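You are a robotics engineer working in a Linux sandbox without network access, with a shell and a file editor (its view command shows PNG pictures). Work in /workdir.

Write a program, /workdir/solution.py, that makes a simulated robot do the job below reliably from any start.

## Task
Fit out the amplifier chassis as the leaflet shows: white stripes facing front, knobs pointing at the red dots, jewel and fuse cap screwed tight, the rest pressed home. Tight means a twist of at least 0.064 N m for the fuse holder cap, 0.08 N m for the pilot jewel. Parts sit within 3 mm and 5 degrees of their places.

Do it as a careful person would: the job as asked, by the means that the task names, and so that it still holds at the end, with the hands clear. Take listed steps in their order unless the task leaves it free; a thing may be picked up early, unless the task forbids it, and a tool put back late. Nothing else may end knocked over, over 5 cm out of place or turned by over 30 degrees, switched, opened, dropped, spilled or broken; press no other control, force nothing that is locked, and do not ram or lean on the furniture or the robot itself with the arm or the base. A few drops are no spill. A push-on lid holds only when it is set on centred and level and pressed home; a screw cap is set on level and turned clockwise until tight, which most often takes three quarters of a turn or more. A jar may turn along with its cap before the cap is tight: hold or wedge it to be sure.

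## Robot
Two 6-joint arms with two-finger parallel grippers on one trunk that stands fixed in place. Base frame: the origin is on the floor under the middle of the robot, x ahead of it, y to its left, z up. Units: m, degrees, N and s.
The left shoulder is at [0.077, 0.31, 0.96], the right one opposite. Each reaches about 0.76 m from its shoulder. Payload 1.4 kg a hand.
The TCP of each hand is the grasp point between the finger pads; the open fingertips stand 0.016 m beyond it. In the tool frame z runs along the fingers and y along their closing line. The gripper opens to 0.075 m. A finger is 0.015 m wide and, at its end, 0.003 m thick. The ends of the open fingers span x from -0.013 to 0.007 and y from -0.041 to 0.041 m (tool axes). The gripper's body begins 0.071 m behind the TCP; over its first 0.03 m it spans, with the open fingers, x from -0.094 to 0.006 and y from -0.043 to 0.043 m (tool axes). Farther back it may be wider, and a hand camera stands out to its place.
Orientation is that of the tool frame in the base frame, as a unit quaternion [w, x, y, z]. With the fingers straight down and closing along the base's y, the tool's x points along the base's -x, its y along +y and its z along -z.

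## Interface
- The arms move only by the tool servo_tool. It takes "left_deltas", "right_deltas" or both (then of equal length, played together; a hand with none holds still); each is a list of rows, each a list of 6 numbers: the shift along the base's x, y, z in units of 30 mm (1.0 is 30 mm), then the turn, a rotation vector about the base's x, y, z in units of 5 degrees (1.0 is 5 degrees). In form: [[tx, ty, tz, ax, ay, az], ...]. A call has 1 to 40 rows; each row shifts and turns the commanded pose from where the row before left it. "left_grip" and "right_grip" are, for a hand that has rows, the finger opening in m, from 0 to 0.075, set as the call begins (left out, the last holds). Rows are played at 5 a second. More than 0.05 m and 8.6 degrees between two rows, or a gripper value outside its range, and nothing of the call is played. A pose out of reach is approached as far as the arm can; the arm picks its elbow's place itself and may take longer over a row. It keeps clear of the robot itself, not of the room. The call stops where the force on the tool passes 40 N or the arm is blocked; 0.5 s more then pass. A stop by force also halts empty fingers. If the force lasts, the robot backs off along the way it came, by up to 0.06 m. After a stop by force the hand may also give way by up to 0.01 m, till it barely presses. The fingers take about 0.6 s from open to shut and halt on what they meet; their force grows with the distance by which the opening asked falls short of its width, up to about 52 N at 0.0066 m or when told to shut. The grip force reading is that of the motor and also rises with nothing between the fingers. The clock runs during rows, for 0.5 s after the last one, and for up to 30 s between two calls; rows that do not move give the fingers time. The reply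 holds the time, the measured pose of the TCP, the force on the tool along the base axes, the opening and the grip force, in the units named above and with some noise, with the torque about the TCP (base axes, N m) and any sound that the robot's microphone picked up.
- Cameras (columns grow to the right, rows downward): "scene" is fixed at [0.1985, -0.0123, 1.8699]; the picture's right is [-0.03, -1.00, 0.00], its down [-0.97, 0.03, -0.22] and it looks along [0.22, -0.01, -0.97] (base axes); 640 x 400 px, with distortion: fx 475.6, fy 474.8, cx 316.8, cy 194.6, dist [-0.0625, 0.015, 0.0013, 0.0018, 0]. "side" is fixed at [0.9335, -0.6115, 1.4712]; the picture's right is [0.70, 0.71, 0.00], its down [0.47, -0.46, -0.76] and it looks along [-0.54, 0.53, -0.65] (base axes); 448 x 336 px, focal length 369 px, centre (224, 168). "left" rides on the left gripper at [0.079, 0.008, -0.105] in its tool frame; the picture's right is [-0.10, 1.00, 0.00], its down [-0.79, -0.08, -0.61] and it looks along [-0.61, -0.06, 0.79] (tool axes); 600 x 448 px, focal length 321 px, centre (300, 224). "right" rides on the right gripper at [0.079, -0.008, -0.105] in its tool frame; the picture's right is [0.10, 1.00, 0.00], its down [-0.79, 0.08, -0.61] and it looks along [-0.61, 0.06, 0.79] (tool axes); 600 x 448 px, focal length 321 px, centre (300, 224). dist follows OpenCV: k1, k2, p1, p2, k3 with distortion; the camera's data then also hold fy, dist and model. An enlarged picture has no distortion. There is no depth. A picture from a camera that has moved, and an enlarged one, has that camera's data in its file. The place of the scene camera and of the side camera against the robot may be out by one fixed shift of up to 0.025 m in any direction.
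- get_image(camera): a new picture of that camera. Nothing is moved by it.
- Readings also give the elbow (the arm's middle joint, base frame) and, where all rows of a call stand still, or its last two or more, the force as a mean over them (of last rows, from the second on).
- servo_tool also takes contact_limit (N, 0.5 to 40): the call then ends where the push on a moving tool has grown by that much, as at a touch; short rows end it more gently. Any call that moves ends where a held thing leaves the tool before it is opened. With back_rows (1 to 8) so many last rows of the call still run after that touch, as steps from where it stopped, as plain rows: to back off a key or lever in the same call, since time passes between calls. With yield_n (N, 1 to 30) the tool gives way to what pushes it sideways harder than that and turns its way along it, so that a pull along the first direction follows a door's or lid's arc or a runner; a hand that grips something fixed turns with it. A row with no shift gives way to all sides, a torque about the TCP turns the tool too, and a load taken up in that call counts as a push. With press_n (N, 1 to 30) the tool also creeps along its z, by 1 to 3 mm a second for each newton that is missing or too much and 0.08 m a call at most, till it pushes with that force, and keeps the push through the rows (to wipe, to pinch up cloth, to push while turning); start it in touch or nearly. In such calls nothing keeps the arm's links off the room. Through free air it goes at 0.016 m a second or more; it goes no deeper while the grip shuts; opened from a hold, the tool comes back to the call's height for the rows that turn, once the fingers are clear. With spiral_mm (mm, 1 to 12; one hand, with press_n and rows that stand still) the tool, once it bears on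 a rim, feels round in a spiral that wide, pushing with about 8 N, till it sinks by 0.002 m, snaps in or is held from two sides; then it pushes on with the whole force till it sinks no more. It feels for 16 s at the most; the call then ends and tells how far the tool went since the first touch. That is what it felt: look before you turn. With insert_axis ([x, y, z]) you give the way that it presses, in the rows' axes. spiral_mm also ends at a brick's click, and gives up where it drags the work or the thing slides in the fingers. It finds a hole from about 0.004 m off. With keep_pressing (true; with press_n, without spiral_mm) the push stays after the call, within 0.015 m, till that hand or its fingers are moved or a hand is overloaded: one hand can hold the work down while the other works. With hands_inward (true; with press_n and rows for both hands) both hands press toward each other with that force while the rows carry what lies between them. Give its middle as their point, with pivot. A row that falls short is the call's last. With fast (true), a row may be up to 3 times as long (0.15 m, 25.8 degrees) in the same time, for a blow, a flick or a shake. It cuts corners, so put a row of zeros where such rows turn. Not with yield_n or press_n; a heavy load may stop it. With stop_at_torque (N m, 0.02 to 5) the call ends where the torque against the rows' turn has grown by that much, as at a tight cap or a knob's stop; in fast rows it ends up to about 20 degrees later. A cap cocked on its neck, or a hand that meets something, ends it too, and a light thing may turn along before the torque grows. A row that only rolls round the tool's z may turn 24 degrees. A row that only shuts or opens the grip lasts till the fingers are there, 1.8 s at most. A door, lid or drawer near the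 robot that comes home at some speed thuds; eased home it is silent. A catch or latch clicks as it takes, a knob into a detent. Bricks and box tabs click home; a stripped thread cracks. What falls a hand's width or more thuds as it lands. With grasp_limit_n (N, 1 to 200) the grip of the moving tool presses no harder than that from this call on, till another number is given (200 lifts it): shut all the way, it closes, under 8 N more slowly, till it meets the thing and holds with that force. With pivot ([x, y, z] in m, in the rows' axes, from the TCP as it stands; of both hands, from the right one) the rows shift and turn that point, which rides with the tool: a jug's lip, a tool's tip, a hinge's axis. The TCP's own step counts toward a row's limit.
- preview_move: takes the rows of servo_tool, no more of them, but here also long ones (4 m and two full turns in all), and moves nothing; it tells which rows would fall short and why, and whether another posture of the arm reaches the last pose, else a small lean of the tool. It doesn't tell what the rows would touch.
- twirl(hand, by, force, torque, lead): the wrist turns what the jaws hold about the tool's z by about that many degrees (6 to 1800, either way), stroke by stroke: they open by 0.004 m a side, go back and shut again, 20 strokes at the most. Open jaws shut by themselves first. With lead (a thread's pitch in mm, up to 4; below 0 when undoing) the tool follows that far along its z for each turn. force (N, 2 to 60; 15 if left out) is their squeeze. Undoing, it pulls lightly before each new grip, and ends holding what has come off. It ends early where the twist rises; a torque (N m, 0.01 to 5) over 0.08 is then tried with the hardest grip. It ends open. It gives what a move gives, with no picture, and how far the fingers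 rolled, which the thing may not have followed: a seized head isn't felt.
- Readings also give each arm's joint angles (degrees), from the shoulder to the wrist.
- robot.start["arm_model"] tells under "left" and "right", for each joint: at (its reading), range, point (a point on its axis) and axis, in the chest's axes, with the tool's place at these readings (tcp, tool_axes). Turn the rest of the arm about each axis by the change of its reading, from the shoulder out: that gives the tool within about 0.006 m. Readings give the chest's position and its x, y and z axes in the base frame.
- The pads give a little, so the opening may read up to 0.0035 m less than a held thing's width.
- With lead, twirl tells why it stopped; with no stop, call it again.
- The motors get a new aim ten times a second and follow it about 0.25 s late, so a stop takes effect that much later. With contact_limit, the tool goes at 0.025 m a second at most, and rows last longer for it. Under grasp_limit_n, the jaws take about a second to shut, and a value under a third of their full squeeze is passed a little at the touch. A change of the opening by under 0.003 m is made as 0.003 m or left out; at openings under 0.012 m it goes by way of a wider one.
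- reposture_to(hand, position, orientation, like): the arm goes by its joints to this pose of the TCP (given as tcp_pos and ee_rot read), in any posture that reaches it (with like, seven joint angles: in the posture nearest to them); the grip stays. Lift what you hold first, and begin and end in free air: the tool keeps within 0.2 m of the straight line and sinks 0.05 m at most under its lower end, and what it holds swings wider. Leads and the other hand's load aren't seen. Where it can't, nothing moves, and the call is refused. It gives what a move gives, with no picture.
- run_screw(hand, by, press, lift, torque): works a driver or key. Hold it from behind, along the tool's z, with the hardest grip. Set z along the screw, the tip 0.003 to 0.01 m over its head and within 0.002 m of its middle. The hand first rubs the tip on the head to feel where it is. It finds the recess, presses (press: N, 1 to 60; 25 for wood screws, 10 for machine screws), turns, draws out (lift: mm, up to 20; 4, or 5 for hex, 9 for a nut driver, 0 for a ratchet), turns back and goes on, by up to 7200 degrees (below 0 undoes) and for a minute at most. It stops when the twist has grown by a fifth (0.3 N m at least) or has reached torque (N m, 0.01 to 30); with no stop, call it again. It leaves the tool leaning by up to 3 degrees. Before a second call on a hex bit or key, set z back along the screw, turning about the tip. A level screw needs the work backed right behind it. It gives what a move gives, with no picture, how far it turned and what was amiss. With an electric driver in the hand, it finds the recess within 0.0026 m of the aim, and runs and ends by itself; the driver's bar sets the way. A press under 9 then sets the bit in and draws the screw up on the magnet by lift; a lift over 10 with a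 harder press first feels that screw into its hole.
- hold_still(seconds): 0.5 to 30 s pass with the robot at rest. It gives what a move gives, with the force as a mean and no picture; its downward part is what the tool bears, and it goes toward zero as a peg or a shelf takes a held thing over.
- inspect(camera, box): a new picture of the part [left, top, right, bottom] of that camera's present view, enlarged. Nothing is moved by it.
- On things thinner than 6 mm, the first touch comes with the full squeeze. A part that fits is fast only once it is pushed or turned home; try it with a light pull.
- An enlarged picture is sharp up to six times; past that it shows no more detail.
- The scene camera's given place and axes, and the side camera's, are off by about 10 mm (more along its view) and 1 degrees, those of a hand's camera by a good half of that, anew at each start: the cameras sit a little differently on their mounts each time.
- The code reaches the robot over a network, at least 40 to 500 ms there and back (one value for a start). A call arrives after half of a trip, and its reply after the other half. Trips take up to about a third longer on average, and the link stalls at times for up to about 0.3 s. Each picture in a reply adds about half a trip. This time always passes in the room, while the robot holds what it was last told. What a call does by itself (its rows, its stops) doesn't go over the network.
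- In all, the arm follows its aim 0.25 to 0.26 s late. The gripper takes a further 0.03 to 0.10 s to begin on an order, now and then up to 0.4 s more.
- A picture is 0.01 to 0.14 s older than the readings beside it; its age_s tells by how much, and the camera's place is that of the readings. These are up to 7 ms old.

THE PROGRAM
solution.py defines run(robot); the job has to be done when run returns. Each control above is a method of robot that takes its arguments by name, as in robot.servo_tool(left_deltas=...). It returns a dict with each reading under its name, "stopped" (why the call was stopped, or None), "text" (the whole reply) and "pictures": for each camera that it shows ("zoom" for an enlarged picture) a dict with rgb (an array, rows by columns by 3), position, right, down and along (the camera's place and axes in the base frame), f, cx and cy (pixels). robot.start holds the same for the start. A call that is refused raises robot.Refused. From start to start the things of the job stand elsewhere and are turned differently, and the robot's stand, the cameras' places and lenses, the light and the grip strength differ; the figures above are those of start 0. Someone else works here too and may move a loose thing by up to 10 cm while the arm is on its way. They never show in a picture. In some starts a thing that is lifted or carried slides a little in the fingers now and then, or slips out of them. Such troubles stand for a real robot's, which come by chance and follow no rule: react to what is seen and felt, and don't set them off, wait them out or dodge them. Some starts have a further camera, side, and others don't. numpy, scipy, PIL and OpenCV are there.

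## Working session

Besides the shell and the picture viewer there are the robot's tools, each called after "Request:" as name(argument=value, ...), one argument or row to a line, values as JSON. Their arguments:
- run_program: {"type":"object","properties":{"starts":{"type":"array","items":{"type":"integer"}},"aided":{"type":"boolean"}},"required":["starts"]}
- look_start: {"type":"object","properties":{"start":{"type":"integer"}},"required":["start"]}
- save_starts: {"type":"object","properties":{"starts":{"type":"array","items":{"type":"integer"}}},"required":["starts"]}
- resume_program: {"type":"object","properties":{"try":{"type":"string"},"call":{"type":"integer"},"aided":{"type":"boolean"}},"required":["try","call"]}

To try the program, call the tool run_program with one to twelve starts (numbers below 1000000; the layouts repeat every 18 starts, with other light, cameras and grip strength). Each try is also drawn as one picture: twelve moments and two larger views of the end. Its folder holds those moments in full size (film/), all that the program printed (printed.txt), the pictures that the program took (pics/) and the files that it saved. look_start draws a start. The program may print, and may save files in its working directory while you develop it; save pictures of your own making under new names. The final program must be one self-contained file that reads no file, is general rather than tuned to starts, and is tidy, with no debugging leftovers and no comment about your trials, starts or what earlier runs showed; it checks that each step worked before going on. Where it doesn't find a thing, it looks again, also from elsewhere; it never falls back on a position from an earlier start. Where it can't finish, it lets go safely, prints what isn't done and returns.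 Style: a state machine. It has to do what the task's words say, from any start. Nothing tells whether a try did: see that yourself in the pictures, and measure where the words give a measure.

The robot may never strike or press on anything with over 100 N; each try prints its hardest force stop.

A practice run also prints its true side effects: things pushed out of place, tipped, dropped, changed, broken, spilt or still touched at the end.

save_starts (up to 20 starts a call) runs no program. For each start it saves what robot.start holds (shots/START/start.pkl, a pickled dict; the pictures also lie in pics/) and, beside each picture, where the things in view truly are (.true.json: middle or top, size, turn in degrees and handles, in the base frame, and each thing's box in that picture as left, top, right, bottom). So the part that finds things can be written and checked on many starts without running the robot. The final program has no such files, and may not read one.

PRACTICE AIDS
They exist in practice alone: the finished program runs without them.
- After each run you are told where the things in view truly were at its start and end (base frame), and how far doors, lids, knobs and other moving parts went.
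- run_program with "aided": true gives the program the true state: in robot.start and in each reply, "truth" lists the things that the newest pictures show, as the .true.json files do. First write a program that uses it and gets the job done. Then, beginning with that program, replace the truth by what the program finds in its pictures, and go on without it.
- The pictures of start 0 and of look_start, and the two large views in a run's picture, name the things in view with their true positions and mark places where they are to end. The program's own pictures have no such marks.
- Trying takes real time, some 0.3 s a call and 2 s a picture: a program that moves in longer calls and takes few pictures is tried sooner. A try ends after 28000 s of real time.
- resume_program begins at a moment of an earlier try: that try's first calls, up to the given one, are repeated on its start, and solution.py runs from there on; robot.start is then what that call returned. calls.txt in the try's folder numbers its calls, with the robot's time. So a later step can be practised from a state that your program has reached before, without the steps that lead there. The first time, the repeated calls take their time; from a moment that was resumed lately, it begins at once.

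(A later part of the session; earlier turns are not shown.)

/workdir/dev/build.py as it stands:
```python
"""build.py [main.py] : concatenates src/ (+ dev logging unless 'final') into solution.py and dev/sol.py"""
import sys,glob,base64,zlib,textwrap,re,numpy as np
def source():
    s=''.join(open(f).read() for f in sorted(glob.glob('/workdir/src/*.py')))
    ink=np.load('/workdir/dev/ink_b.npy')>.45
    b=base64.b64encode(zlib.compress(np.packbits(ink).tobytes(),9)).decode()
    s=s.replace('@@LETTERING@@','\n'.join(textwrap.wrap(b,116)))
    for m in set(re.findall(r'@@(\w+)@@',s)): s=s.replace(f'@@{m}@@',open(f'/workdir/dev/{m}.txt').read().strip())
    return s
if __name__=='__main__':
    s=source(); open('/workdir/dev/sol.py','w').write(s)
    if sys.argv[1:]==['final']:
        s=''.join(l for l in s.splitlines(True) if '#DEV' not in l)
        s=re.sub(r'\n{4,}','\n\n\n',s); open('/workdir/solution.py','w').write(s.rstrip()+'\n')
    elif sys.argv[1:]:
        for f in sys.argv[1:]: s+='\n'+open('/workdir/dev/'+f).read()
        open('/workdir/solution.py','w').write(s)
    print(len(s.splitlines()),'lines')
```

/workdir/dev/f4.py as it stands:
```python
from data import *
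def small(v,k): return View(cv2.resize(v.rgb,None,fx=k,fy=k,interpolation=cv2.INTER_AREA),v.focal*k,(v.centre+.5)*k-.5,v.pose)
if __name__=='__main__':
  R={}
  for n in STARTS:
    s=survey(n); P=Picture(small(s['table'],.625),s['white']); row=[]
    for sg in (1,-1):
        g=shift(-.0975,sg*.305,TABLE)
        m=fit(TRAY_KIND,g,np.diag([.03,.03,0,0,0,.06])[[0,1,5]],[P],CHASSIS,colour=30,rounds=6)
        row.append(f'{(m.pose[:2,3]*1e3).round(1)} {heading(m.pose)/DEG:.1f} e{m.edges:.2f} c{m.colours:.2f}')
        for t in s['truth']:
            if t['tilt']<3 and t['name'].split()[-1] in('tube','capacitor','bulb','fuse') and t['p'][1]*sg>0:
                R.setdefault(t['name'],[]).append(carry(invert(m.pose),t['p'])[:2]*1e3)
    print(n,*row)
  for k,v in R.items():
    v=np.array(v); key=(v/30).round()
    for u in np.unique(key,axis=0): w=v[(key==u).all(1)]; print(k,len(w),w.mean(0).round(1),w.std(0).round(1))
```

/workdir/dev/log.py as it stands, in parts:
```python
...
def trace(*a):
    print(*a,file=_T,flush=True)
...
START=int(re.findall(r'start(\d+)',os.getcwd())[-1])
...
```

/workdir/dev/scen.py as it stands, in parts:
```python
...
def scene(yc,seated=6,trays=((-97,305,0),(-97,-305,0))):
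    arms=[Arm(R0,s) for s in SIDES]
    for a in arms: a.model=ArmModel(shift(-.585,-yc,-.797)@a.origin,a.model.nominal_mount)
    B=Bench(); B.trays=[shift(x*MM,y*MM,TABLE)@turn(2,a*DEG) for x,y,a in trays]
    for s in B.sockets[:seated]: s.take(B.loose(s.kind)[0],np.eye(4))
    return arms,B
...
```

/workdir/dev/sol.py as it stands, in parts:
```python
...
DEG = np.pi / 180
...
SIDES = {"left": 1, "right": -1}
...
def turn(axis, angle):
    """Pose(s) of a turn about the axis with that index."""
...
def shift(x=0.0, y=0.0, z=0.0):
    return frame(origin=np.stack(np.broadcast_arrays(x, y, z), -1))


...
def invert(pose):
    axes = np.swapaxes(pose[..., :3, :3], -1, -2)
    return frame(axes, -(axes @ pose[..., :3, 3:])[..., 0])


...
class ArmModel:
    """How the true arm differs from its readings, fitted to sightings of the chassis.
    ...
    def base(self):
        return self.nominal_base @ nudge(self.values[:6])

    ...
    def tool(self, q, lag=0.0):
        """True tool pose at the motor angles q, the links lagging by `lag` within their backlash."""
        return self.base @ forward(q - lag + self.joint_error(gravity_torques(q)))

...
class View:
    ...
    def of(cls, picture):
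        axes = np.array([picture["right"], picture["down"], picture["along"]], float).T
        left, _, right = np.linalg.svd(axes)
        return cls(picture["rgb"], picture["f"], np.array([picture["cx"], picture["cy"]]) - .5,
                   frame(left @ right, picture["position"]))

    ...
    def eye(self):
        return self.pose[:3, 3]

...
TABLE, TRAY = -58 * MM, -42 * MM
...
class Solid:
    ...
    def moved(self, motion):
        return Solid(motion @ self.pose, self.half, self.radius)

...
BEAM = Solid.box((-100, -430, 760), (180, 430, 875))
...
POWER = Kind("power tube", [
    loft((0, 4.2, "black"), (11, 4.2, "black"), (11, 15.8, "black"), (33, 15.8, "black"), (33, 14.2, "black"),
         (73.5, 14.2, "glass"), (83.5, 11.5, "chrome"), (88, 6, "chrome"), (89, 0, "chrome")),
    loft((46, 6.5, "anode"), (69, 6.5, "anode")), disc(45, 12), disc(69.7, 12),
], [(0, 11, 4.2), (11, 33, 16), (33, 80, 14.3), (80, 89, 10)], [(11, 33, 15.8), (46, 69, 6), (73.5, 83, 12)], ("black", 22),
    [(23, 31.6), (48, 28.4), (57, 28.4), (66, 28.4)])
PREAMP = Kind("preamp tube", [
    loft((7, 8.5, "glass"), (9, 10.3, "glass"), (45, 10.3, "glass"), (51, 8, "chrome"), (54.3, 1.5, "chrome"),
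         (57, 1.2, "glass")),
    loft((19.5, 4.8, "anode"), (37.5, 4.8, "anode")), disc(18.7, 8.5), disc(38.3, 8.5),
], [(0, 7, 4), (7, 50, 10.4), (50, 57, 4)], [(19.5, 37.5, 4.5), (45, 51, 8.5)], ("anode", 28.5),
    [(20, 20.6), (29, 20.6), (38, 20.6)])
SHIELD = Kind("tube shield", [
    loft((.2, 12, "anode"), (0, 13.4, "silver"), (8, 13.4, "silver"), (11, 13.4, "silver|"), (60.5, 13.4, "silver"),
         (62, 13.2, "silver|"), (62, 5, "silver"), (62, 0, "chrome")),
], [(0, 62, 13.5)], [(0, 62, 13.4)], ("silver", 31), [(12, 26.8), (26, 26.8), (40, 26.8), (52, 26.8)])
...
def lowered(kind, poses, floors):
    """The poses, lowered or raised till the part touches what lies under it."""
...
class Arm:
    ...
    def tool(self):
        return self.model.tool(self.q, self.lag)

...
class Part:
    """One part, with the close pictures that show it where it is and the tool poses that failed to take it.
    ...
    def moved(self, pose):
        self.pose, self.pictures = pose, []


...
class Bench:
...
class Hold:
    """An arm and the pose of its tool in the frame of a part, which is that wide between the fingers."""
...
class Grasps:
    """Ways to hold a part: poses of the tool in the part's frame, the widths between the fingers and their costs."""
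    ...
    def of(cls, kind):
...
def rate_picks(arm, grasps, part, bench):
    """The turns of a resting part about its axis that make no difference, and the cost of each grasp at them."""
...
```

Request:
resume_program(
  try="042_start168",
  call=762,
  aided=true,
)

```text
start 168: the program ran to its end; ended at 1015 s after 28 calls; force stops 0; side effects: none; picture: runs/051_start168/film.png
truly, at the start (base frame, m): mains fuse middle [0.463, -0.145, 0.761], turned -90.0 degrees; rectifier tube middle [0.585, 0.529, 0.758], turned 179.0 degrees; power tube middle [0.682, 0.386, 0.755], turned 87.0 degrees; power tube middle [0.489, 0.357, 0.791], turned -91.0 degrees; preamp tube middle [0.398, 0.511, 0.75], turned -4.0 degrees; preamp tube middle [0.482, 0.516, 0.75], turned 147.0 degrees; preamp tube middle [0.32, 0.346, 0.75], turned 162.0 degrees; tube shield middle [0.636, -0.146, 0.766], turned -1.0 degrees; tube shield middle [0.585, -0.219, 0.77], turned -141.0 degrees; tube shield middle [0.499, -0.32, 0.754], turned 178.0 degrees; can capacitor middle [0.491, 0.447, 0.786], turned -91.0 degrees; pilot bulb middle [0.463, -0.225, 0.76], turned -90.0 degrees; fuse holder cap middle [0.403, -0.165, 0.766], turned -90.0 degrees; pilot jewel middle [0.403, -0.25, 0.772], turned -90.0 degrees; pointer knob middle [0.529, -0.158, 0.765], turned -31.0 degrees; pointer knob middle [0.525, -0.205, 0.765], turned -90.0 degrees
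truly, at the end (base frame, m): rectifier tube middle [0.645, 0.15, 0.854], turned -89.0 degrees; power tube middle [0.645, 0.026, 0.844], turned -90.0 degrees; power tube middle [0.645, 0.088, 0.844], turned -89.0 degrees; preamp tube middle [0.583, -0.006, 0.829], turned -164.0 degrees; preamp tube middle [0.583, 0.12, 0.829], turned -131.0 degrees; preamp tube middle [0.583, 0.057, 0.829], turned -174.0 degrees; tube shield middle [0.773, -0.135, 0.754], turned -77.0 degrees; tube shield middle [0.583, 0.12, 0.83], turned 104.0 degrees; tube shield middle [0.583, 0.057, 0.83], turned 172.0 degrees; can capacitor middle [0.491, 0.447, 0.786], turned -91.0 degrees; pilot bulb middle [0.463, -0.225, 0.76], turned -90.0 degrees; fuse holder cap middle [0.403, -0.165, 0.766], turned -90.0 degrees; pilot jewel middle [0.403, -0.25, 0.772], turned -90.0 degrees; pointer knob middle [0.529, -0.158, 0.765], turned -31.0 degrees; pointer knob middle [0.525, -0.205, 0.765], turned -90.0 degrees; pointer knob middle [0.525, -0.265, 0.765], turned -90.0 degrees
[ 3.    63.28  37.74  43.308 28.361 30.136] [-79.657  -4.998  75.098  60.239   0.023   0.116]
0.65 [ 0.518 -0.496  0.959] [([0.636, -0.146, 0.766], -1.0, 116)]
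0.7 [ 0.542 -0.463  0.941] [([0.636, -0.146, 0.766], -1.0, 116)]
0.75 [ 0.562 -0.429  0.927] [([0.636, -0.146, 0.766], -1.0, 116)]
0.8 [ 0.578 -0.388  0.908] [([0.636, -0.146, 0.766], -1.0, 116)]
0.85 [ 0.592 -0.346  0.893] [([0.636, -0.146, 0.766], -1.0, 116)]
0.9 [ 0.599 -0.306  0.874] [([0.636, -0.146, 0.766], -1.0, 116)]
0.92 [ 0.606 -0.264  0.857] [([0.636, -0.146, 0.766], -1.0, 116)]
0.94 [ 0.606 -0.247  0.853] [([0.636, -0.146, 0.766], -1.0, 116)]
0.96 [ 0.605 -0.23   0.846] [([0.636, -0.146, 0.766], -1.0, 116)]
0.98 [ 0.604 -0.211  0.839] [([0.636, -0.146, 0.766], -1.0, 116)]
1.0 [ 0.603 -0.192  0.831] [([0.636, -0.146, 0.766], -1.0, 116)]
1 [ 0.6   -0.175  0.824] [([0.719, -0.133, 0.754], -114.0, 90)]
1 [ 0.6   -0.175  0.824] [([0.773, -0.135, 0.754], -77.0, 90)]
```

```bash
cd /workdir && python3 dev/build.py log.py && cat src/30_room.py | sed -n 50,108p && cd dev && cat data.py | head -40 && cat > far.py <<'EOF'
from data import *
import sol
class A: pass
def arm(side,yc):
    a=A(); a.side=side; a.origin=shift(.06,.3*SIDES[side],.96); a.model=ArmModel(shift(-.585,-yc,-.797)@a.origin,np.eye(4)); a.beam=BEAM.moved(a.model.base@invert(a.origin)); return a
for kind in (SHIELD,PREAMP,POWER):
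  g=Grasps.of(kind)
  for yc,y in ((.1,-.235),(0,-.3),(0,-.42)):
    arms=[arm(s,yc) for s in SIDES]; B=Bench(); out=[]
    for x in (.14,.16,.175,.19,.205):
      row=[]
      for yaw in (0,45,90,135):
        p=Part(kind,lowered(kind,shift(x,y,TABLE)@turn(2,yaw*DEG)@turn(1,90*DEG)@shift(z=-kind.length/2),[])); B.parts=[p]
        row.append(min(rate_picks(a,g,p,B)[1].min() for a in arms))
      out.append(f'{x}: '+str(np.round(row,1)))
    print(kind.name,yc,y,*out)
EOF
OMP_NUM_THREADS=1 python3 far.py
```

```text
2658 lines
    if len(flat):
        low, high = (flat[:, :3] - flat[:, 3:] - horizon).T.copy(), (flat[:, :3] + flat[:, 3:] + horizon).T.copy()
        lowest, highest = low.min(1), high.max(1)
        for solid in solids:
            start, end = solid.bounds()
            if (lowest < end).all() and (highest > start).all():
                near = np.flatnonzero((low[2] < end[2]) & (low[1] < end[1]) & (high[1] > start[1])
                                      & (low[0] < end[0]) & (high[0] > start[0]))
                least[near] = np.minimum(least[near], solid.distance(flat[near, :3]) - flat[near, 3])
    return least.reshape(balls.shape[:-1]).min(-1, initial=horizon)


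def carry_balls(poses, balls):
    centres = carry(poses, balls[..., :3])
    return np.concatenate([centres, np.broadcast_to(balls[..., 3:], centres.shape[:-1] + (1,))], -1)


# Balls that fill a finger (y from its pad outwards) and the rest of the hand, in the tool's frame.
FINGER = MM * np.array([(x, radius, z, radius) for z, radius, row in [
    (14.5, 1.5, (5.5, 1, -3.5)), (11, 2, (5, -7)), (7, 2.5, (4.5, -3, -10)), (-1, 3.5, (3.5, -7, -17)),
    (-11, 5, (2, -12, -25)), (-23, 7, (0, -17, -34)), (-38, 11, (-4, -26, -48)), (-55, 14, (-7, -32, -57, -82)),
] for x in row])
KNUCKLES = MM * np.array([(x, y, -73, 19) for x in (-9, -34, -59, -83) for y in (-26, 0, 26)])
BODY = np.vstack([KNUCKLES, MM * np.array([
    (-44, 0, -105, 35), (-44, 0, -135, 35), (-44, 0, -166, 44), (5, 0, -122, 15), (30, 0, -125, 15),
    (56, 0, -128, 15), (88, 0, -128, 26), (80, 0, -112, 21)])])
FINGERTIP = 16 * MM


def finger_balls(opening):
    finger = FINGER + np.multiply.outer(opening, [(0, .5, 0, 0)])
    return np.concatenate([finger, finger * (1, -1, 1, 1)], -2)


def arm_balls(base, q):
    """Balls along the upper arm, the forearm and the wrist."""
    _, upper, fore, pitch, *_ = link_frames(q)
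    rows = [(upper, (.09, .18), .06), (fore, (0, .06, .12, .18), .055), (pitch, (0, .06), .05)]
    return np.concatenate([carry_balls(base @ link, np.array([(0, 0, z, radius) for z in heights]))
                           for link, heights, radius in rows], -2)


# The chassis: where its sockets are, how high they stand and how wide they are.
OCTAL_SOCKETS = [(60, 50), (60, -12), (60, -74), (-12, 125)]
NOVAL_SOCKETS = [(-2, 20), (-2, -43), (-2, -106)]
SHAFTS = [(-62, -12), (-62, -74), (-62, -136)]
PILOT, FUSE_HOLDER = (-62, 75), (-68, 150)
TABLE_TOP = Solid.box((-275, -700, -200), (250, 700, -58))
PLATE = Solid.box((-100, -180, -58), (100, 180, 0))
LEAFLET = Solid.box((0, -215, 0), (100, 215, 400), shift(.128, 0, TABLE) @ turn(1, 15 * DEG))
FITTINGS = [Solid.box((27, 93, 0), (97, 173, 62)), Solid.box((33, -174, 0), (91, -117, 50))] + [
    Solid.cylinder(shift(x * MM, y * MM), radius * MM, 0, height * MM) for places, radius, height in [
        (OCTAL_SOCKETS, 17, 12.5), (NOVAL_SOCKETS, 11.2, 9), (SHAFTS, 4, 14), ([PILOT], 8, 10), ([FUSE_HOLDER], 7, 10),
    ] for x, y in places]
CHASSIS = [TABLE_TOP, PLATE, LEAFLET] + FITTINGS
# The beam that carries the arms, in the robot's frame, with the room that the robot keeps from it.
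BEAM = Solid.box((-100, -430, 760), (180, 430, 875))


from ld import *
import time
STARTS=[0]+list(range(19,36))
def survey(n):
    s=load(f'/workdir/runs/007_start0/survey.pkl' if n==0 else f'/workdir/runs/02*_start{n}/survey.pkl')
    s['yc']=yc=round(([t for t in s['truth'] if t['name']=='can capacitor'][0]['centre'][1]-.35)/.05)*.05
    for t in s['truth']: t['p']=np.array(t['centre'])-(.585,yc,.798)
    s['white']=white(s['table']); return s
PL=np.array([(x,y,0) for x in np.linspace(-.09,.02,12) for y in np.linspace(-.16,.16,30)])
def white(v):
    p=v.project(PL); p=p[v.shows(p)].astype(int); return np.median(v.rgb[p[:,1],p[:,0]],0)
def axes(yaw,tilt): return turn(2,yaw)@turn(1,tilt)
def draw(im,view,kind,pose,col=(0,255,0),solids=None,k=1):
    class P: pass
    p=Picture.__new__(Picture); p.view=view; p.balls=(); p.shown=np.ones(view.rgb.shape[:2],np.float32)
    l=Look(p,kind,pose,solids)
    for u in (view.project(carry(pose,l.points))+.5)*k-.5: cv2.circle(im,tuple((u*8).astype(int)),6,col,-1,cv2.LINE_AA,3)
    return im
def crop(view,p,r,size=300):
    u=view.project(p); h=r*view.focal/view.depth(p); k=size/(2*h)
    M=np.array([[k,0,size/2-k*u[0]],[0,k,size/2-k*u[1]]])
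    return View(cv2.warpAffine(view.rgb,M,(size,size),flags=cv2.INTER_CUBIC),view.focal*k,k*(view.centre-u)+size/2,view.pose)
def tile(view,kind,pose,size=240,**k):
    v=crop(view,carry(pose,(0,0,kind.length/2)),kind.length/2+.012,size); return draw(bgr(v),v,kind,pose,**k)
tube shield 0.1 -0.235 0.14: [2.5 3.1 5.8 inf] 0.16: [inf inf inf inf] 0.175: [inf inf inf inf] 0.19: [inf inf inf inf] 0.205: [inf inf inf inf]
tube shield 0 -0.3 0.14: [0.7 2.2 4.4 3.6] 0.16: [inf 2.7 4.6 4.3] 0.175: [inf  4. inf inf] 0.19: [inf inf inf inf] 0.205: [inf inf inf inf]
tube shield 0 -0.42 0.14: [1.4 3.5 2.2 2.2] 0.16: [inf 4.  4.8 2.7] 0.175: [inf inf inf 4.1] 0.19: [inf inf inf inf] 0.205: [inf inf inf inf]
preamp tube 0.1 -0.235 0.14: [inf inf inf inf] 0.16: [inf inf inf inf] 0.175: [inf inf inf inf] 0.19: [inf inf inf inf] 0.205: [inf inf inf inf]
preamp tube 0 -0.3 0.14: [2.5 3.4 inf inf] 0.16: [inf inf inf inf] 0.175: [inf inf inf inf] 0.19: [inf inf inf inf] 0.205: [inf inf inf inf]
preamp tube 0 -0.42 0.14: [4.3 inf inf 3.5] 0.16: [inf inf inf inf] 0.175: [inf inf inf inf] 0.19: [inf inf inf inf] 0.205: [inf inf inf inf]
power tube 0.1 -0.235 0.14: [1.9 2.4 4.1 5.1] 0.16: [inf inf inf inf] 0.175: [inf inf inf inf] 0.19: [inf inf inf inf] 0.205: [inf inf inf inf]
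power tube 0 -0.3 0.14: [0.4 1.6 3.4 2.6] 0.16: [inf 2.2 3.8 3.2] 0.175: [inf 3.3 5.4 4.4] 0.19: [inf 4.4 5.7 5.2] 0.205: [inf inf inf inf]
power tube 0 -0.42 0.14: [1.  2.7 3.4 1.4] 0.16: [inf 3.3 3.7 2.2] 0.175: [inf 4.2 5.2 3. ] 0.19: [inf 5.  5.5 4.7] 0.205: [inf inf inf 5.3]
```

```bash
cd /workdir && ls runs/051_start168/pics | tail -4; python3 - <<'EOF'
import cv2,glob
f=sorted(glob.glob('/workdir/runs/051_start168/pics/*scene.png'))[-1]
im=cv2.imread(f); cv2.imwrite('/workdir/dev/v/a.png',cv2.resize(im[20:300,60:600],None,fx=2.5,fy=2.5,interpolation=cv2.INTER_CUBIC))
EOF
```

```text
840_scene.json
840_scene.png
842_scene.json
842_scene.png
```

```bash
cd /workdir && cat > dev/pops.py <<'EOF'
_press, _let_go, FAKED, PENDING = Hold.press, Hold.let_go, set(), []
def press(self, *a):
    if START in (172, 173) and not a and self.part.kind.name not in FAKED:
        FAKED.add(self.part.kind.name); PENDING.append(1); trace('  FAKE press'); return True
    return _press(self, *a)
def let_go(self, solids):
    place = self.arm.tool[:2, 3]
    _let_go(self, solids)
    if PENDING: PENDING.pop(); self.arm.pops.append(place)
Hold.press, Hold.let_go = press, let_go
EOF
python3 dev/build.py log.py pops.py && cd dev && OMP_NUM_THREADS=1 OPENBLAS_NUM_THREADS=1 python3 mock.py 21 28 0 35 2>&1 | tail -8 | cut -c1-200
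```

```text
2669 lines
21 done 17 t=1889 calls 1004 cpu 47 calibrate:72 survey:154 choose:8 pick:296 put_down:72 seat:726 inspect:54 fasten:250 tick_off:0 drag:20 screw:226
28 done 17 t=1980 calls 1057 cpu 54 calibrate:76 survey:172 choose:3 pick:318 put_down:98 seat:726 inspect:57 fasten:276 tick_off:0 drag:19 screw:225
0 done 17 t=1856 calls 993 cpu 42 calibrate:76 survey:130 choose:3 pick:264 put_down:47 seat:732 inspect:54 fasten:314 tick_off:0 screw:226
35 done 17 t=1866 calls 1005 cpu 44 calibrate:78 survey:141 choose:3 pick:276 put_down:61 seat:727 inspect:49 fasten:289 tick_off:0 screw:233
```

Request:
run_program(
  starts=[172,173,174,175,176,177,178,179,180,181,182,183],
  aided=true,
)

```text
start 172: the program ran to its end; ended at 2252 s after 1355 calls; force stops 0; side effects: none; picture: runs/052_start172/film.png
truly, at the start (base frame, m): mains fuse middle [0.463, -0.195, 0.761], turned -90.0 degrees; rectifier tube middle [0.611, 0.515, 0.759], turned 77.0 degrees; power tube middle [0.656, 0.267, 0.755], turned -55.0 degrees; power tube middle [0.503, 0.31, 0.791], turned -90.0 degrees; preamp tube middle [0.339, 0.358, 0.75], turned -90.0 degrees; preamp tube middle [0.469, 0.482, 0.75], turned -130.0 degrees; preamp tube middle [0.369, 0.462, 0.75], turned 179.0 degrees; tube shield middle [0.682, -0.169, 0.754], turned -116.0 degrees; tube shield middle [0.603, -0.148, 0.754], turned 92.0 degrees; tube shield middle [0.58, -0.335, 0.769], turned 137.0 degrees; can capacitor middle [0.503, 0.4, 0.786], turned -90.0 degrees; pilot bulb middle [0.463, -0.275, 0.76], turned -90.0 degrees; fuse holder cap middle [0.384, -0.215, 0.766], turned -27.0 degrees; pilot jewel middle [0.407, -0.314, 0.768], turned 36.0 degrees; pointer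 knob middle [0.525, -0.195, 0.765], turned -90.0 degrees; pointer knob middle [0.525, -0.255, 0.765], turned -90.0 degrees
truly, at the end (base frame, m): rectifier tube middle [0.645, 0.1, 0.854], turned -90.0 degrees; power tube middle [0.645, -0.024, 0.844], turned -91.0 degrees; power tube middle [0.645, 0.038, 0.844], turned -90.0 degrees; preamp tube middle [0.583, -0.056, 0.829], turned -165.0 degrees; preamp tube middle [0.583, 0.07, 0.829], turned 174.0 degrees; preamp tube middle [0.583, 0.007, 0.829], turned -170.0 degrees; tube shield middle [0.583, 0.007, 0.83], turned 138.0 degrees; tube shield middle [0.583, -0.056, 0.83], turned 15.0 degrees; tube shield middle [0.583, 0.07, 0.83], turned -177.0 degrees; can capacitor middle [0.573, 0.175, 0.839], turned -90.0 degrees; pilot bulb middle [0.523, 0.125, 0.812], turned -90.0 degrees; fuse holder cap middle [0.517, 0.2, 0.812], turned 28.0 degrees; pilot jewel middle [0.523, 0.125, 0.818], turned -176.0 degrees; pointer knob middle [0.525, -0.024, 0.81], turned -91.0 degrees; pointer knob middle [0.525, -0.086, 0.81], turned -91.0 degrees; pointer knob middle [0.525, 0.038, 0.81], turned -89.0 degrees
The chassis is fitted out.

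start 173: the program ran to its end; ended at 2759 s after 1482 calls; force stops 0; side effects: none; picture: runs/052_start173/film.png
truly, at the start (base frame, m): mains fuse middle [0.463, -0.295, 0.761], turned -90.0 degrees; rectifier tube middle [0.583, 0.3, 0.801], turned -90.0 degrees; power tube middle [0.671, 0.213, 0.755], turned 180.0 degrees; power tube middle [0.503, 0.21, 0.791], turned -90.0 degrees; preamp tube middle [0.537, 0.376, 0.75], turned -135.0 degrees; preamp tube middle [0.468, 0.388, 0.75], turned 76.0 degrees; preamp tube middle [0.383, 0.364, 0.75], turned 100.0 degrees; tube shield middle [0.665, -0.357, 0.754], turned -138.0 degrees; tube shield middle [0.657, -0.308, 0.753], turned -86.0 degrees; tube shield middle [0.327, -0.424, 0.761], turned -142.0 degrees; can capacitor middle [0.503, 0.3, 0.786], turned -90.0 degrees; pilot bulb middle [0.463, -0.375, 0.76], turned -90.0 degrees; fuse holder cap middle [0.403, -0.315, 0.766], turned -90.0 degrees; pilot jewel middle [0.389, -0.385, 0.767], turned -115.0 degrees; pointer knob middle [0.525, -0.295, 0.765], turned -90.0 degrees; pointer knob middle [0.525, -0.355, 0.765], turned -90.0 degrees
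truly, at the end (base frame, m): rectifier tube middle [0.645, 0.0, 0.854], turned -90.0 degrees; power tube middle [0.645, -0.124, 0.844], turned -90.0 degrees; power tube middle [0.645, -0.062, 0.844], turned -90.0 degrees; preamp tube middle [0.583, -0.156, 0.829], turned -86.0 degrees; preamp tube middle [0.583, -0.03, 0.829], turned 167.0 degrees; preamp tube middle [0.583, -0.093, 0.829], turned 164.0 degrees; tube shield middle [0.583, -0.093, 0.83], turned -172.0 degrees; tube shield middle [0.583, -0.156, 0.83], turned -175.0 degrees; tube shield middle [0.583, -0.03, 0.83], turned -167.0 degrees; can capacitor middle [0.573, 0.075, 0.839], turned -93.0 degrees; fuse holder cap middle [0.517, 0.1, 0.812], turned 16.0 degrees; pilot jewel middle [0.523, 0.025, 0.818], turned 117.0 degrees; pointer knob middle [0.525, -0.062, 0.81], turned -90.0 degrees; pointer knob middle [0.525, -0.124, 0.81], turned -90.0 degrees; pointer knob middle [0.525, -0.186, 0.81], turned -89.0 degrees
The chassis is fitted out.

start 174: the program ran to its end; ended at 1920 s after 1143 calls; force stops 0; side effects: none; picture: runs/052_start174/film.png
truly, at the start (base frame, m): rectifier tube middle [0.568, 0.299, 0.801], turned -89.0 degrees; power tube middle [0.68, 0.229, 0.755], turned -6.0 degrees; power tube middle [0.49, 0.207, 0.791], turned -89.0 degrees; preamp tube middle [0.502, 0.379, 0.75], turned 45.0 degrees; preamp tube middle [0.392, 0.378, 0.75], turned -27.0 degrees; preamp tube middle [0.322, 0.253, 0.75], turned 77.0 degrees; tube shield middle [0.683, -0.355, 0.754], turned 135.0 degrees; tube shield middle [0.605, -0.346, 0.77], turned -168.0 degrees; tube shield middle [0.342, -0.295, 0.77], turned -171.0 degrees; can capacitor middle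 [0.488, 0.297, 0.786], turned -89.0 degrees; pilot bulb middle [0.453, -0.377, 0.76], turned -88.0 degrees; fuse holder cap middle [0.391, -0.319, 0.766], turned -88.0 degrees; pilot jewel middle [0.393, -0.404, 0.772], turned -88.0 degrees; pointer knob middle [0.513, -0.295, 0.765], turned -88.0 degrees; pointer knob middle [0.514, -0.355, 0.765], turned -88.0 degrees; pointer knob middle [0.507, -0.425, 0.765], turned 14.0 degrees
truly, at the end (base frame, m): rectifier tube middle [0.645, 0.0, 0.854], turned -90.0 degrees; power tube middle [0.645, -0.124, 0.844], turned -90.0 degrees; power tube middle [0.645, -0.062, 0.844], turned -90.0 degrees; preamp tube middle [0.583, -0.03, 0.829], turned 104.0 degrees; preamp tube middle [0.583, -0.093, 0.829], turned 160.0 degrees; preamp tube middle [0.583, -0.156, 0.829], turned 173.0 degrees; tube shield middle [0.583, -0.156, 0.83], turned -89.0 degrees; tube shield middle [0.583, -0.093, 0.83], turned 174.0 degrees; tube shield middle [0.583, -0.03, 0.83], turned -139.0 degrees; can capacitor middle [0.573, 0.075, 0.839], turned -92.0 degrees; pilot bulb middle [0.523, 0.025, 0.812], turned -38.0 degrees; fuse holder cap middle [0.517, 0.1, 0.812], turned -104.0 degrees; pilot jewel middle [0.523, 0.025, 0.818], turned 27.0 degrees; pointer knob middle [0.525, -0.062, 0.81], turned -91.0 degrees; pointer knob middle [0.525, -0.124, 0.81], turned -91.0 degrees; pointer knob middle [0.525, -0.186, 0.81], turned -91.0 degrees
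The chassis is fitted out.

start 175: the program ran to its end; ended at 2350 s after 1225 calls; force stops 0; side effects: none; picture: runs/052_start175/film.png
truly, at the start (base frame, m): mains fuse middle [0.463, -0.195, 0.761], turned -90.0 degrees; rectifier tube middle [0.451, 0.47, 0.758], turned -4.0 degrees; power tube middle [0.665, 0.356, 0.755], turned -175.0 degrees; power tube middle [0.508, 0.311, 0.791], turned -87.0 degrees; preamp tube middle [0.367, 0.465, 0.75], turned 151.0 degrees; preamp tube middle [0.416, 0.351, 0.779], turned -87.0 degrees; preamp tube middle [0.325, 0.303, 0.75], turned -141.0 degrees; tube shield middle [0.649, -0.26, 0.754], turned -87.0 degrees; tube shield middle [0.659, -0.185, 0.754], turned -74.0 degrees; tube shield middle [0.574, -0.324, 0.77], turned 132.0 degrees; can capacitor middle [0.503, 0.401, 0.786], turned -87.0 degrees; pilot bulb middle [0.463, -0.275, 0.76], turned -90.0 degrees; fuse holder cap middle [0.403, -0.215, 0.766], turned -90.0 degrees; pilot jewel middle [0.403, -0.3, 0.772], turned -90.0 degrees; pointer knob middle [0.525, -0.195, 0.765], turned -90.0 degrees; pointer knob middle [0.506, -0.248, 0.765], turned 6.0 degrees
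truly, at the end (base frame, m): mains fuse middle [0.517, 0.2, 0.802], turned -38.0 degrees; rectifier tube middle [0.645, 0.1, 0.854], turned -90.0 degrees; power tube middle [0.645, -0.024, 0.844], turned -90.0 degrees; power tube middle [0.645, 0.038, 0.844], turned -90.0 degrees; preamp tube middle [0.583, 0.007, 0.829], turned 69.0 degrees; preamp tube middle [0.583, 0.07, 0.829], turned -63.0 degrees; preamp tube middle [0.583, -0.056, 0.829], turned -149.0 degrees; tube shield middle [0.583, 0.007, 0.83], turned 154.0 degrees; tube shield middle [0.583, -0.056, 0.83], turned -133.0 degrees; tube shield middle [0.583, 0.07, 0.83], turned 160.0 degrees; can capacitor middle [0.573, 0.175, 0.839], turned -90.0 degrees; pilot bulb middle [0.523, 0.125, 0.812], turned -6.0 degrees; fuse holder cap middle [0.517, 0.2, 0.812], turned -35.0 degrees; pilot jewel middle [0.523, 0.125, 0.818], turned 14.0 degrees; pointer knob middle [0.525, -0.024, 0.81], turned -90.0 degrees; pointer knob middle [0.525, -0.086, 0.81], turned -91.0 degrees
The chassis is fitted out.

start 176: the program ran to its end; ended at 2200 s after 1258 calls; force stops 0; side effects: none; picture: runs/052_start176/film.png
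truly, at the start (base frame, m): mains fuse middle [0.463, -0.195, 0.761], turned -90.0 degrees; rectifier tube middle [0.395, 0.481, 0.758], turned -10.0 degrees; power tube middle [0.648, 0.305, 0.755], turned 165.0 degrees; power tube middle [0.483, 0.297, 0.791], turned -90.0 degrees; preamp tube middle [0.573, 0.464, 0.75], turned 179.0 degrees; preamp tube middle [0.394, 0.342, 0.779], turned -90.0 degrees; preamp tube middle [0.393, 0.282, 0.779], turned -90.0 degrees; tube shield middle [0.652, -0.255, 0.753], turned -30.0 degrees; tube shield middle [0.595, -0.208, 0.77], turned 103.0 degrees; tube shield middle [0.637, -0.333, 0.768], turned -77.0 degrees; can capacitor middle [0.484, 0.387, 0.786], turned -90.0 degrees; pilot bulb middle [0.463, -0.275, 0.76], turned -90.0 degrees; fuse holder cap middle [0.403, -0.215, 0.766], turned -90.0 degrees; pilot jewel middle [0.403, -0.3, 0.772], turned -90.0 degrees; pointer knob middle [0.525, -0.195, 0.765], turned -90.0 degrees; pointer knob middle [0.525, -0.255, 0.765], turned -90.0 degrees
truly, at the end (base frame, m): rectifier tube middle [0.645, 0.1, 0.854], turned -90.0 degrees; power tube middle [0.645, -0.024, 0.844], turned -90.0 degrees; power tube middle [0.645, 0.038, 0.844], turned -89.0 degrees; preamp tube middle [0.583, -0.056, 0.829], turned 164.0 degrees; preamp tube middle [0.583, 0.07, 0.829], turned -60.0 degrees; preamp tube middle [0.583, 0.007, 0.829], turned -59.0 degrees; tube shield middle [0.583, -0.056, 0.83], turned 117.0 degrees; tube shield middle [0.583, 0.007, 0.83], turned 145.0 degrees; tube shield middle [0.583, 0.07, 0.83], turned 176.0 degrees; can capacitor middle [0.573, 0.175, 0.839], turned -91.0 degrees; fuse holder cap middle [0.517, 0.2, 0.812], turned -36.0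 degrees; pilot jewel middle [0.523, 0.125, 0.818], turned 15.0 degrees; pointer knob middle [0.525, -0.086, 0.81], turned -91.0 degrees; pointer knob middle [0.525, -0.024, 0.81], turned -90.0 degrees; pointer knob middle [0.525, 0.038, 0.81], turned -91.0 degrees
The chassis is fitted out.

start 177: the program ran to its end; ended at 1811 s after 1082 calls; force stops 0; side effects: none; picture: runs/052_start177/film.png
truly, at the start (base frame, m): mains fuse middle [0.449, -0.207, 0.761], turned -87.0 degrees; rectifier tube middle [0.39, 0.478, 0.758], turned -3.0 degrees; power tube middle [0.583, 0.31, 0.791], turned -90.0 degrees; power tube middle [0.503, 0.31, 0.791], turned -90.0 degrees; preamp tube middle [0.324, 0.427, 0.75], turned 170.0 degrees; preamp tube middle [0.474, 0.478, 0.75], turned 117.0 degrees; preamp tube middle [0.413, 0.295, 0.779], turned -90.0 degrees; tube shield middle [0.601, -0.217, 0.77], turned -2.0 degrees; tube shield middle [0.578, -0.259, 0.787], turned -87.0 degrees; tube shield middle [0.625, -0.417, 0.754], turned 107.0 degrees; can capacitor middle [0.503, 0.4, 0.786], turned -90.0 degrees; pilot bulb middle [0.454, -0.286, 0.76], turned -87.0 degrees; fuse holder cap middle [0.391, -0.23, 0.766], turned -87.0 degrees; pilot jewel middle [0.396, -0.315, 0.772], turned -87.0 degrees; pointer knob middle [0.512, -0.203, 0.765], turned -87.0 degrees; pointer knob middle [0.515, -0.263, 0.765], turned -87.0 degrees
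truly, at the end (base frame, m): rectifier tube middle [0.645, 0.1, 0.854], turned -91.0 degrees; power tube middle [0.645, -0.024, 0.844], turned -89.0 degrees; power tube middle [0.645, 0.038, 0.844], turned -90.0 degrees; preamp tube middle [0.583, 0.007, 0.829], turned -156.0 degrees; preamp tube middle [0.583, -0.056, 0.829], turned 87.0 degrees; preamp tube middle [0.583, 0.07, 0.829], turned -158.0 degrees; tube shield middle [0.583, 0.007, 0.83], turned 169.0 degrees; tube shield middle [0.583, 0.07, 0.83], turned -87.0 degrees; tube shield middle [0.583, -0.056, 0.83], turned -118.0 degrees; can capacitor middle [0.573, 0.175, 0.839], turned -90.0 degrees; fuse holder cap middle [0.517, 0.2, 0.812], turned -32.0 degrees; pilot jewel middle [0.523, 0.125, 0.818], turned -44.0 degrees; pointer knob middle [0.525, 0.038, 0.81], turned -91.0 degrees; pointer knob middle [0.525, -0.024, 0.81], turned -90.0 degrees; pointer knob middle [0.525, -0.086, 0.81], turned -90.0 degrees
The chassis is fitted out.

start 178: the program ran to its end; ended at 1869 s after 1215 calls; force stops 0; side effects: none; picture: runs/052_start178/film.png
truly, at the start (base frame, m): mains fuse middle [0.463, -0.195, 0.761], turned -90.0 degrees; rectifier tube middle [0.576, 0.489, 0.758], turned 22.0 degrees; power tube middle [0.707, 0.327, 0.755], turned 37.0 degrees; power tube middle [0.499, 0.308, 0.791], turned -90.0 degrees; preamp tube middle [0.439, 0.468, 0.75], turned 71.0 degrees; preamp tube middle [0.382, 0.468, 0.75], turned 55.0 degrees; preamp tube middle [0.409, 0.293, 0.779], turned -90.0 degrees; tube shield middle [0.682, -0.266, 0.754], turned 114.0 degrees; tube shield middle [0.593, -0.222, 0.77], turned 4.0 degrees; tube shield middle [0.579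, -0.333, 0.769], turned 130.0 degrees; can capacitor middle [0.499, 0.398, 0.786], turned -90.0 degrees; pilot bulb middle [0.463, -0.275, 0.76], turned -90.0 degrees; fuse holder cap middle [0.403, -0.215, 0.766], turned -90.0 degrees; pilot jewel middle [0.403, -0.3, 0.772], turned -90.0 degrees; pointer knob middle [0.525, -0.195, 0.765], turned -90.0 degrees; pointer knob middle [0.525, -0.255, 0.765], turned -90.0 degrees
truly, at the end (base frame, m): rectifier tube middle [0.645, 0.1, 0.854], turned -90.0 degrees; power tube middle [0.645, -0.024, 0.844], turned -90.0 degrees; power tube middle [0.645, 0.038, 0.844], turned -89.0 degrees; preamp tube middle [0.583, -0.056, 0.829], turned -165.0 degrees; preamp tube middle [0.583, 0.007, 0.829], turned 167.0 degrees; preamp tube middle [0.583, 0.07, 0.829], turned -169.0 degrees; tube shield middle [0.583, -0.056, 0.83], turned 146.0 degrees; tube shield middle [0.583, 0.07, 0.83], turned 178.0 degrees; tube shield middle [0.583, 0.007, 0.83], turned 173.0 degrees; can capacitor middle [0.573, 0.175, 0.839], turned -90.0 degrees; fuse holder cap middle [0.517, 0.2, 0.812], turned -52.0 degrees; pilot jewel middle [0.523, 0.125, 0.818], turned 5.0 degrees; pointer knob middle [0.525, -0.024, 0.81], turned -91.0 degrees; pointer knob middle [0.525, 0.038, 0.81], turned -91.0 degrees; pointer knob middle [0.525, -0.086, 0.81], turned -92.0 degrees
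The chassis is fitted out.

start 179: the program ran to its end; ended at 2608 s after 1450 calls; force stops 0; side effects: none; picture: runs/052_start179/film.png
truly, at the start (base frame, m): rectifier tube middle [0.6, 0.386, 0.758], turned -25.0 degrees; power tube middle [0.666, 0.196, 0.756], turned 80.0 degrees; power tube middle [0.503, 0.21, 0.791], turned -90.0 degrees; preamp tube middle [0.496, 0.363, 0.75], turned 166.0 degrees; preamp tube middle [0.332, 0.187, 0.75], turned 168.0 degrees; preamp tube middle [0.375, 0.372, 0.75], turned 93.0 degrees; tube shield middle [0.678, -0.265, 0.754], turned -140.0 degrees; tube shield middle [0.572, -0.326, 0.77], turned -96.0 degrees; tube shield middle [0.384, -0.559, 0.754], turned -108.0 degrees; can capacitor middle [0.503, 0.3, 0.786], turned -90.0 degrees; pilot bulb middle [0.456, -0.376, 0.76], turned -94.0 degrees; fuse holder cap middle [0.382, -0.312, 0.766], turned 124.0 degrees; pilot jewel middle [0.395, -0.397, 0.772], turned -94.0 degrees; pointer knob middle [0.524, -0.3, 0.765], turned -94.0 degrees; pointer knob middle [0.52, -0.36, 0.765], turned -94.0 degrees; pointer knob middle [0.516, -0.42, 0.765], turned -94.0 degrees
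truly, at the end (base frame, m): rectifier tube middle [0.645, 0.0, 0.854], turned -90.0 degrees; power tube middle [0.645, -0.124, 0.844], turned -91.0 degrees; power tube middle [0.645, -0.062, 0.844], turned -91.0 degrees; preamp tube middle [0.583, -0.156, 0.829], turned -86.0 degrees; preamp tube middle [0.583, -0.03, 0.829], turned 167.0 degrees; preamp tube middle [0.583, -0.093, 0.829], turned -56.0 degrees; tube shield middle [0.583, -0.156, 0.83], turned -175.0 degrees; tube shield middle [0.583, -0.093, 0.83], turned 162.0 degrees; tube shield middle [0.583, -0.03, 0.83], turned 37.0 degrees; can capacitor middle [0.573, 0.075, 0.839], turned -90.0 degrees; pilot bulb middle [0.523, 0.025, 0.812], turned -40.0 degrees; fuse holder cap middle [0.517, 0.1, 0.812], turned 108.0 degrees; pilot jewel middle [0.523, 0.025, 0.818], turned -2.0 degrees; pointer knob middle [0.525, -0.124, 0.81], turned -91.0 degrees; pointer knob middle [0.525, -0.062, 0.81], turned -91.0 degrees; pointer knob middle [0.525, -0.186, 0.81], turned -91.0 degrees
The chassis is fitted out.

start 180: the program ran to its end; ended at 2030 s after 1193 calls; force stops 0; side effects: none; picture: runs/052_start180/film.png
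truly, at the start (base frame, m): mains fuse middle [0.463, -0.195, 0.761], turned -90.0 degrees; rectifier tube middle [0.415, 0.473, 0.758], turned -171.0 degrees; power tube middle [0.681, 0.33, 0.755], turned -14.0 degrees; power tube middle [0.503, 0.31, 0.791], turned -90.0 degrees; preamp tube middle [0.413, 0.415, 0.779], turned -90.0 degrees; preamp tube middle [0.339, 0.452, 0.75], turned 62.0 degrees; preamp tube middle [0.636, 0.457, 0.75], turned 100.0 degrees; tube shield middle [0.597, -0.23, 0.77], turned -65.0 degrees; tube shield middle [0.695, -0.286, 0.754], turned 127.0 degrees; tube shield middle [0.472, -0.409, 0.754], turned 22.0 degrees; can capacitor middle [0.503, 0.4, 0.786], turned -90.0 degrees; pilot bulb middle [0.463, -0.275, 0.76], turned -90.0 degrees; fuse holder cap middle [0.388, -0.233, 0.766], turned 76.0 degrees; pilot jewel middle [0.403, -0.3, 0.772], turned -90.0 degrees; pointer knob middle [0.525, -0.195, 0.765], turned -90.0 degrees; pointer knob middle [0.525, -0.255, 0.765], turned -90.0 degrees
truly, at the end (base frame, m): rectifier tube middle [0.645, 0.1, 0.854], turned -90.0 degrees; power tube middle [0.645, -0.024, 0.844], turned -90.0 degrees; power tube middle [0.645, 0.038, 0.844], turned -90.0 degrees; preamp tube middle [0.583, 0.07, 0.829], turned -168.0 degrees; preamp tube middle [0.583, 0.007, 0.829], turned -177.0 degrees; preamp tube middle [0.583, -0.056, 0.829], turned -145.0 degrees; tube shield middle [0.583, -0.056, 0.83], turned 88.0 degrees; tube shield middle [0.583, 0.07, 0.83], turned -146.0 degrees; tube shield middle [0.583, 0.007, 0.83], turned -62.0 degrees; can capacitor middle [0.573, 0.175, 0.839], turned -90.0 degrees; fuse holder cap middle [0.517, 0.2, 0.812], turned 131.0 degrees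; pilot jewel middle [0.523, 0.125, 0.818], turned -105.0 degrees; pointer knob middle [0.525, -0.086, 0.81], turned -91.0 degrees; pointer knob middle [0.525, -0.024, 0.81], turned -91.0 degrees; pointer knob middle [0.525, 0.038, 0.81], turned -91.0 degrees
The chassis is fitted out.

start 181: the program ran to its end; ended at 1756 s after 1178 calls; force stops 0; side effects: none; picture: runs/052_start181/film.png
truly, at the start (base frame, m): mains fuse middle [0.463, -0.245, 0.761], turned -90.0 degrees; rectifier tube middle [0.611, 0.492, 0.759], turned -83.0 degrees; power tube middle [0.687, 0.291, 0.755], turned 169.0 degrees; power tube middle [0.503, 0.26, 0.791], turned -90.0 degrees; preamp tube middle [0.336, 0.335, 0.75], turned -102.0 degrees; preamp tube middle [0.486, 0.441, 0.75], turned 138.0 degrees; preamp tube middle [0.442, 0.44, 0.75], turned 171.0 degrees; tube shield middle [0.685, -0.276, 0.754], turned -159.0 degrees; tube shield middle [0.615, -0.224, 0.769], turned 2.0 degrees; tube shield middle [0.582, -0.418, 0.754], turned 9.0 degrees; can capacitor middle [0.503, 0.35, 0.786], turned -90.0 degrees; pilot bulb middle [0.463, -0.325, 0.76], turned -90.0 degrees; fuse holder cap middle [0.422, -0.263, 0.766], turned -90.0 degrees; pilot jewel middle [0.406, -0.334, 0.767], turned 64.0 degrees; pointer knob middle [0.525, -0.245, 0.765], turned -90.0 degrees; pointer knob middle [0.525, -0.305, 0.765], turned -90.0 degrees
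truly, at the end (base frame, m): rectifier tube middle [0.645, 0.05, 0.854], turned -90.0 degrees; power tube middle [0.645, -0.074, 0.844], turned -90.0 degrees; power tube middle [0.645, -0.012, 0.844], turned -90.0 degrees; preamp tube middle [0.583, -0.106, 0.829], turned 159.0 degrees; preamp tube middle [0.583, -0.043, 0.829], turned 154.0 degrees; preamp tube middle [0.583, 0.02, 0.829], turned -174.0 degrees; tube shield middle [0.583, -0.043, 0.83], turned 114.0 degrees; tube shield middle [0.583, 0.02, 0.83], turned 167.0 degrees; tube shield middle [0.583, -0.106, 0.83], turned 125.0 degrees; can capacitor middle [0.572, 0.125, 0.839], turned -92.0 degrees; fuse holder cap middle [0.517, 0.15, 0.812], turned -6.0 degrees; pilot jewel middle [0.523, 0.075, 0.818], turned 179.0 degrees; pointer knob middle [0.525, -0.012, 0.81], turned -90.0 degrees; pointer knob middle [0.525, -0.074, 0.81], turned -91.0 degrees; pointer knob middle [0.525, -0.136, 0.81], turned -91.0 degrees
The chassis is fitted out.

start 182: the program ran to its end; ended at 1993 s after 1360 calls; force stops 0; side effects: none; picture: runs/052_start182/film.png
truly, at the start (base frame, m): rectifier tube middle [0.561, 0.368, 0.794], turned 51.0 degrees; power tube middle [0.672, 0.161, 0.755], turned -107.0 degrees; power tube middle [0.503, 0.21, 0.791], turned -90.0 degrees; preamp tube middle [0.427, 0.388, 0.75], turned 134.0 degrees; preamp tube middle [0.488, 0.373, 0.75], turned -176.0 degrees; preamp tube middle [0.638, 0.373, 0.75], turned 11.0 degrees; tube shield middle [0.685, -0.347, 0.753], turned -1.0 degrees; tube shield middle [0.629, -0.366, 0.765], turned -38.0 degrees; tube shield middle [0.542, -0.525, 0.754], turned 45.0 degrees; can capacitor middle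 [0.503, 0.3, 0.786], turned -90.0 degrees; pilot bulb middle [0.453, -0.376, 0.76], turned -94.0 degrees; fuse holder cap middle [0.397, -0.312, 0.766], turned -94.0 degrees; pilot jewel middle [0.389, -0.412, 0.767], turned 118.0 degrees; pointer knob middle [0.521, -0.3, 0.765], turned -94.0 degrees; pointer knob middle [0.517, -0.36, 0.765], turned -94.0 degrees; pointer knob middle [0.513, -0.42, 0.765], turned -94.0 degrees
truly, at the end (base frame, m): rectifier tube middle [0.645, 0.0, 0.854], turned -89.0 degrees; power tube middle [0.645, -0.124, 0.844], turned -90.0 degrees; power tube middle [0.645, -0.062, 0.844], turned -91.0 degrees; preamp tube middle [0.583, -0.03, 0.829], turned 162.0 degrees; preamp tube middle [0.583, -0.156, 0.829], turned -175.0 degrees; preamp tube middle [0.583, -0.093, 0.829], turned -43.0 degrees; tube shield middle [0.583, -0.156, 0.83], turned 156.0 degrees; tube shield middle [0.583, -0.093, 0.83], turned -115.0 degrees; tube shield middle [0.583, -0.03, 0.83], turned 158.0 degrees; can capacitor middle [0.573, 0.075, 0.839], turned -93.0 degrees; fuse holder cap middle [0.517, 0.1, 0.812], turned 11.0 degrees; pilot jewel middle [0.523, 0.025, 0.818], turned -157.0 degrees; pointer knob middle [0.525, -0.124, 0.81], turned -91.0 degrees; pointer knob middle [0.525, -0.062, 0.81], turned -91.0 degrees; pointer knob middle [0.525, -0.186, 0.81], turned -91.0 degrees
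The chassis is fitted out.

start 183: the program ran to its end; ended at 2401 s after 1347 calls; force stops 0; side effects: none; picture: runs/052_start183/film.png
truly, at the start (base frame, m): mains fuse middle [0.463, -0.095, 0.761], turned -90.0 degrees; rectifier tube middle [0.512, 0.578, 0.758], turned 173.0 degrees; power tube middle [0.694, 0.427, 0.755], turned -90.0 degrees; power tube middle [0.503, 0.41, 0.791], turned -90.0 degrees; preamp tube middle [0.336, 0.547, 0.75], turned -123.0 degrees; preamp tube middle [0.413, 0.455, 0.779], turned -90.0 degrees; preamp tube middle [0.339, 0.383, 0.75], turned -90.0 degrees; tube shield middle [0.62, -0.046, 0.753], turned 93.0 degrees; tube shield middle [0.605, -0.133, 0.769], turned 90.0 degrees; tube shield middle [0.635, -0.215, 0.769], turned -59.0 degrees; can capacitor middle [0.503, 0.5, 0.786], turned -90.0 degrees; pilot bulb middle [0.463, -0.175, 0.76], turned -90.0 degrees; fuse holder cap middle [0.387, -0.115, 0.766], turned -67.0 degrees; pilot jewel middle [0.405, -0.185, 0.767], turned -107.0 degrees; pointer knob middle [0.525, -0.095, 0.765], turned -90.0 degrees; pointer knob middle [0.525, -0.155, 0.765], turned -90.0 degrees
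truly, at the end (base frame, m): rectifier tube middle [0.645, 0.2, 0.854], turned -89.0 degrees; power tube middle [0.645, 0.076, 0.844], turned -90.0 degrees; power tube middle [0.645, 0.138, 0.844], turned -90.0 degrees; preamp tube middle [0.583, 0.107, 0.829], turned -139.0 degrees; preamp tube middle [0.583, 0.17, 0.829], turned -82.0 degrees; preamp tube middle [0.583, 0.044, 0.829], turned -160.0 degrees; tube shield middle [0.583, 0.044, 0.83], turned 108.0 degrees; tube shield middle [0.583, 0.17, 0.83], turned -119.0 degrees; tube shield middle [0.583, 0.107, 0.83], turned 155.0 degrees; can capacitor middle [0.573, 0.275, 0.839], turned -91.0 degrees; fuse holder cap middle [0.517, 0.3, 0.812], turned -150.0 degrees; pilot jewel middle [0.523, 0.225, 0.818], turned -149.0 degrees; pointer knob middle [0.526, 0.138, 0.81], turned -91.0 degrees; pointer knob middle [0.525, 0.014, 0.81], turned -92.0 degrees; pointer knob middle [0.526, 0.076, 0.81], turned -90.0 degrees
The chassis is fitted out.
```

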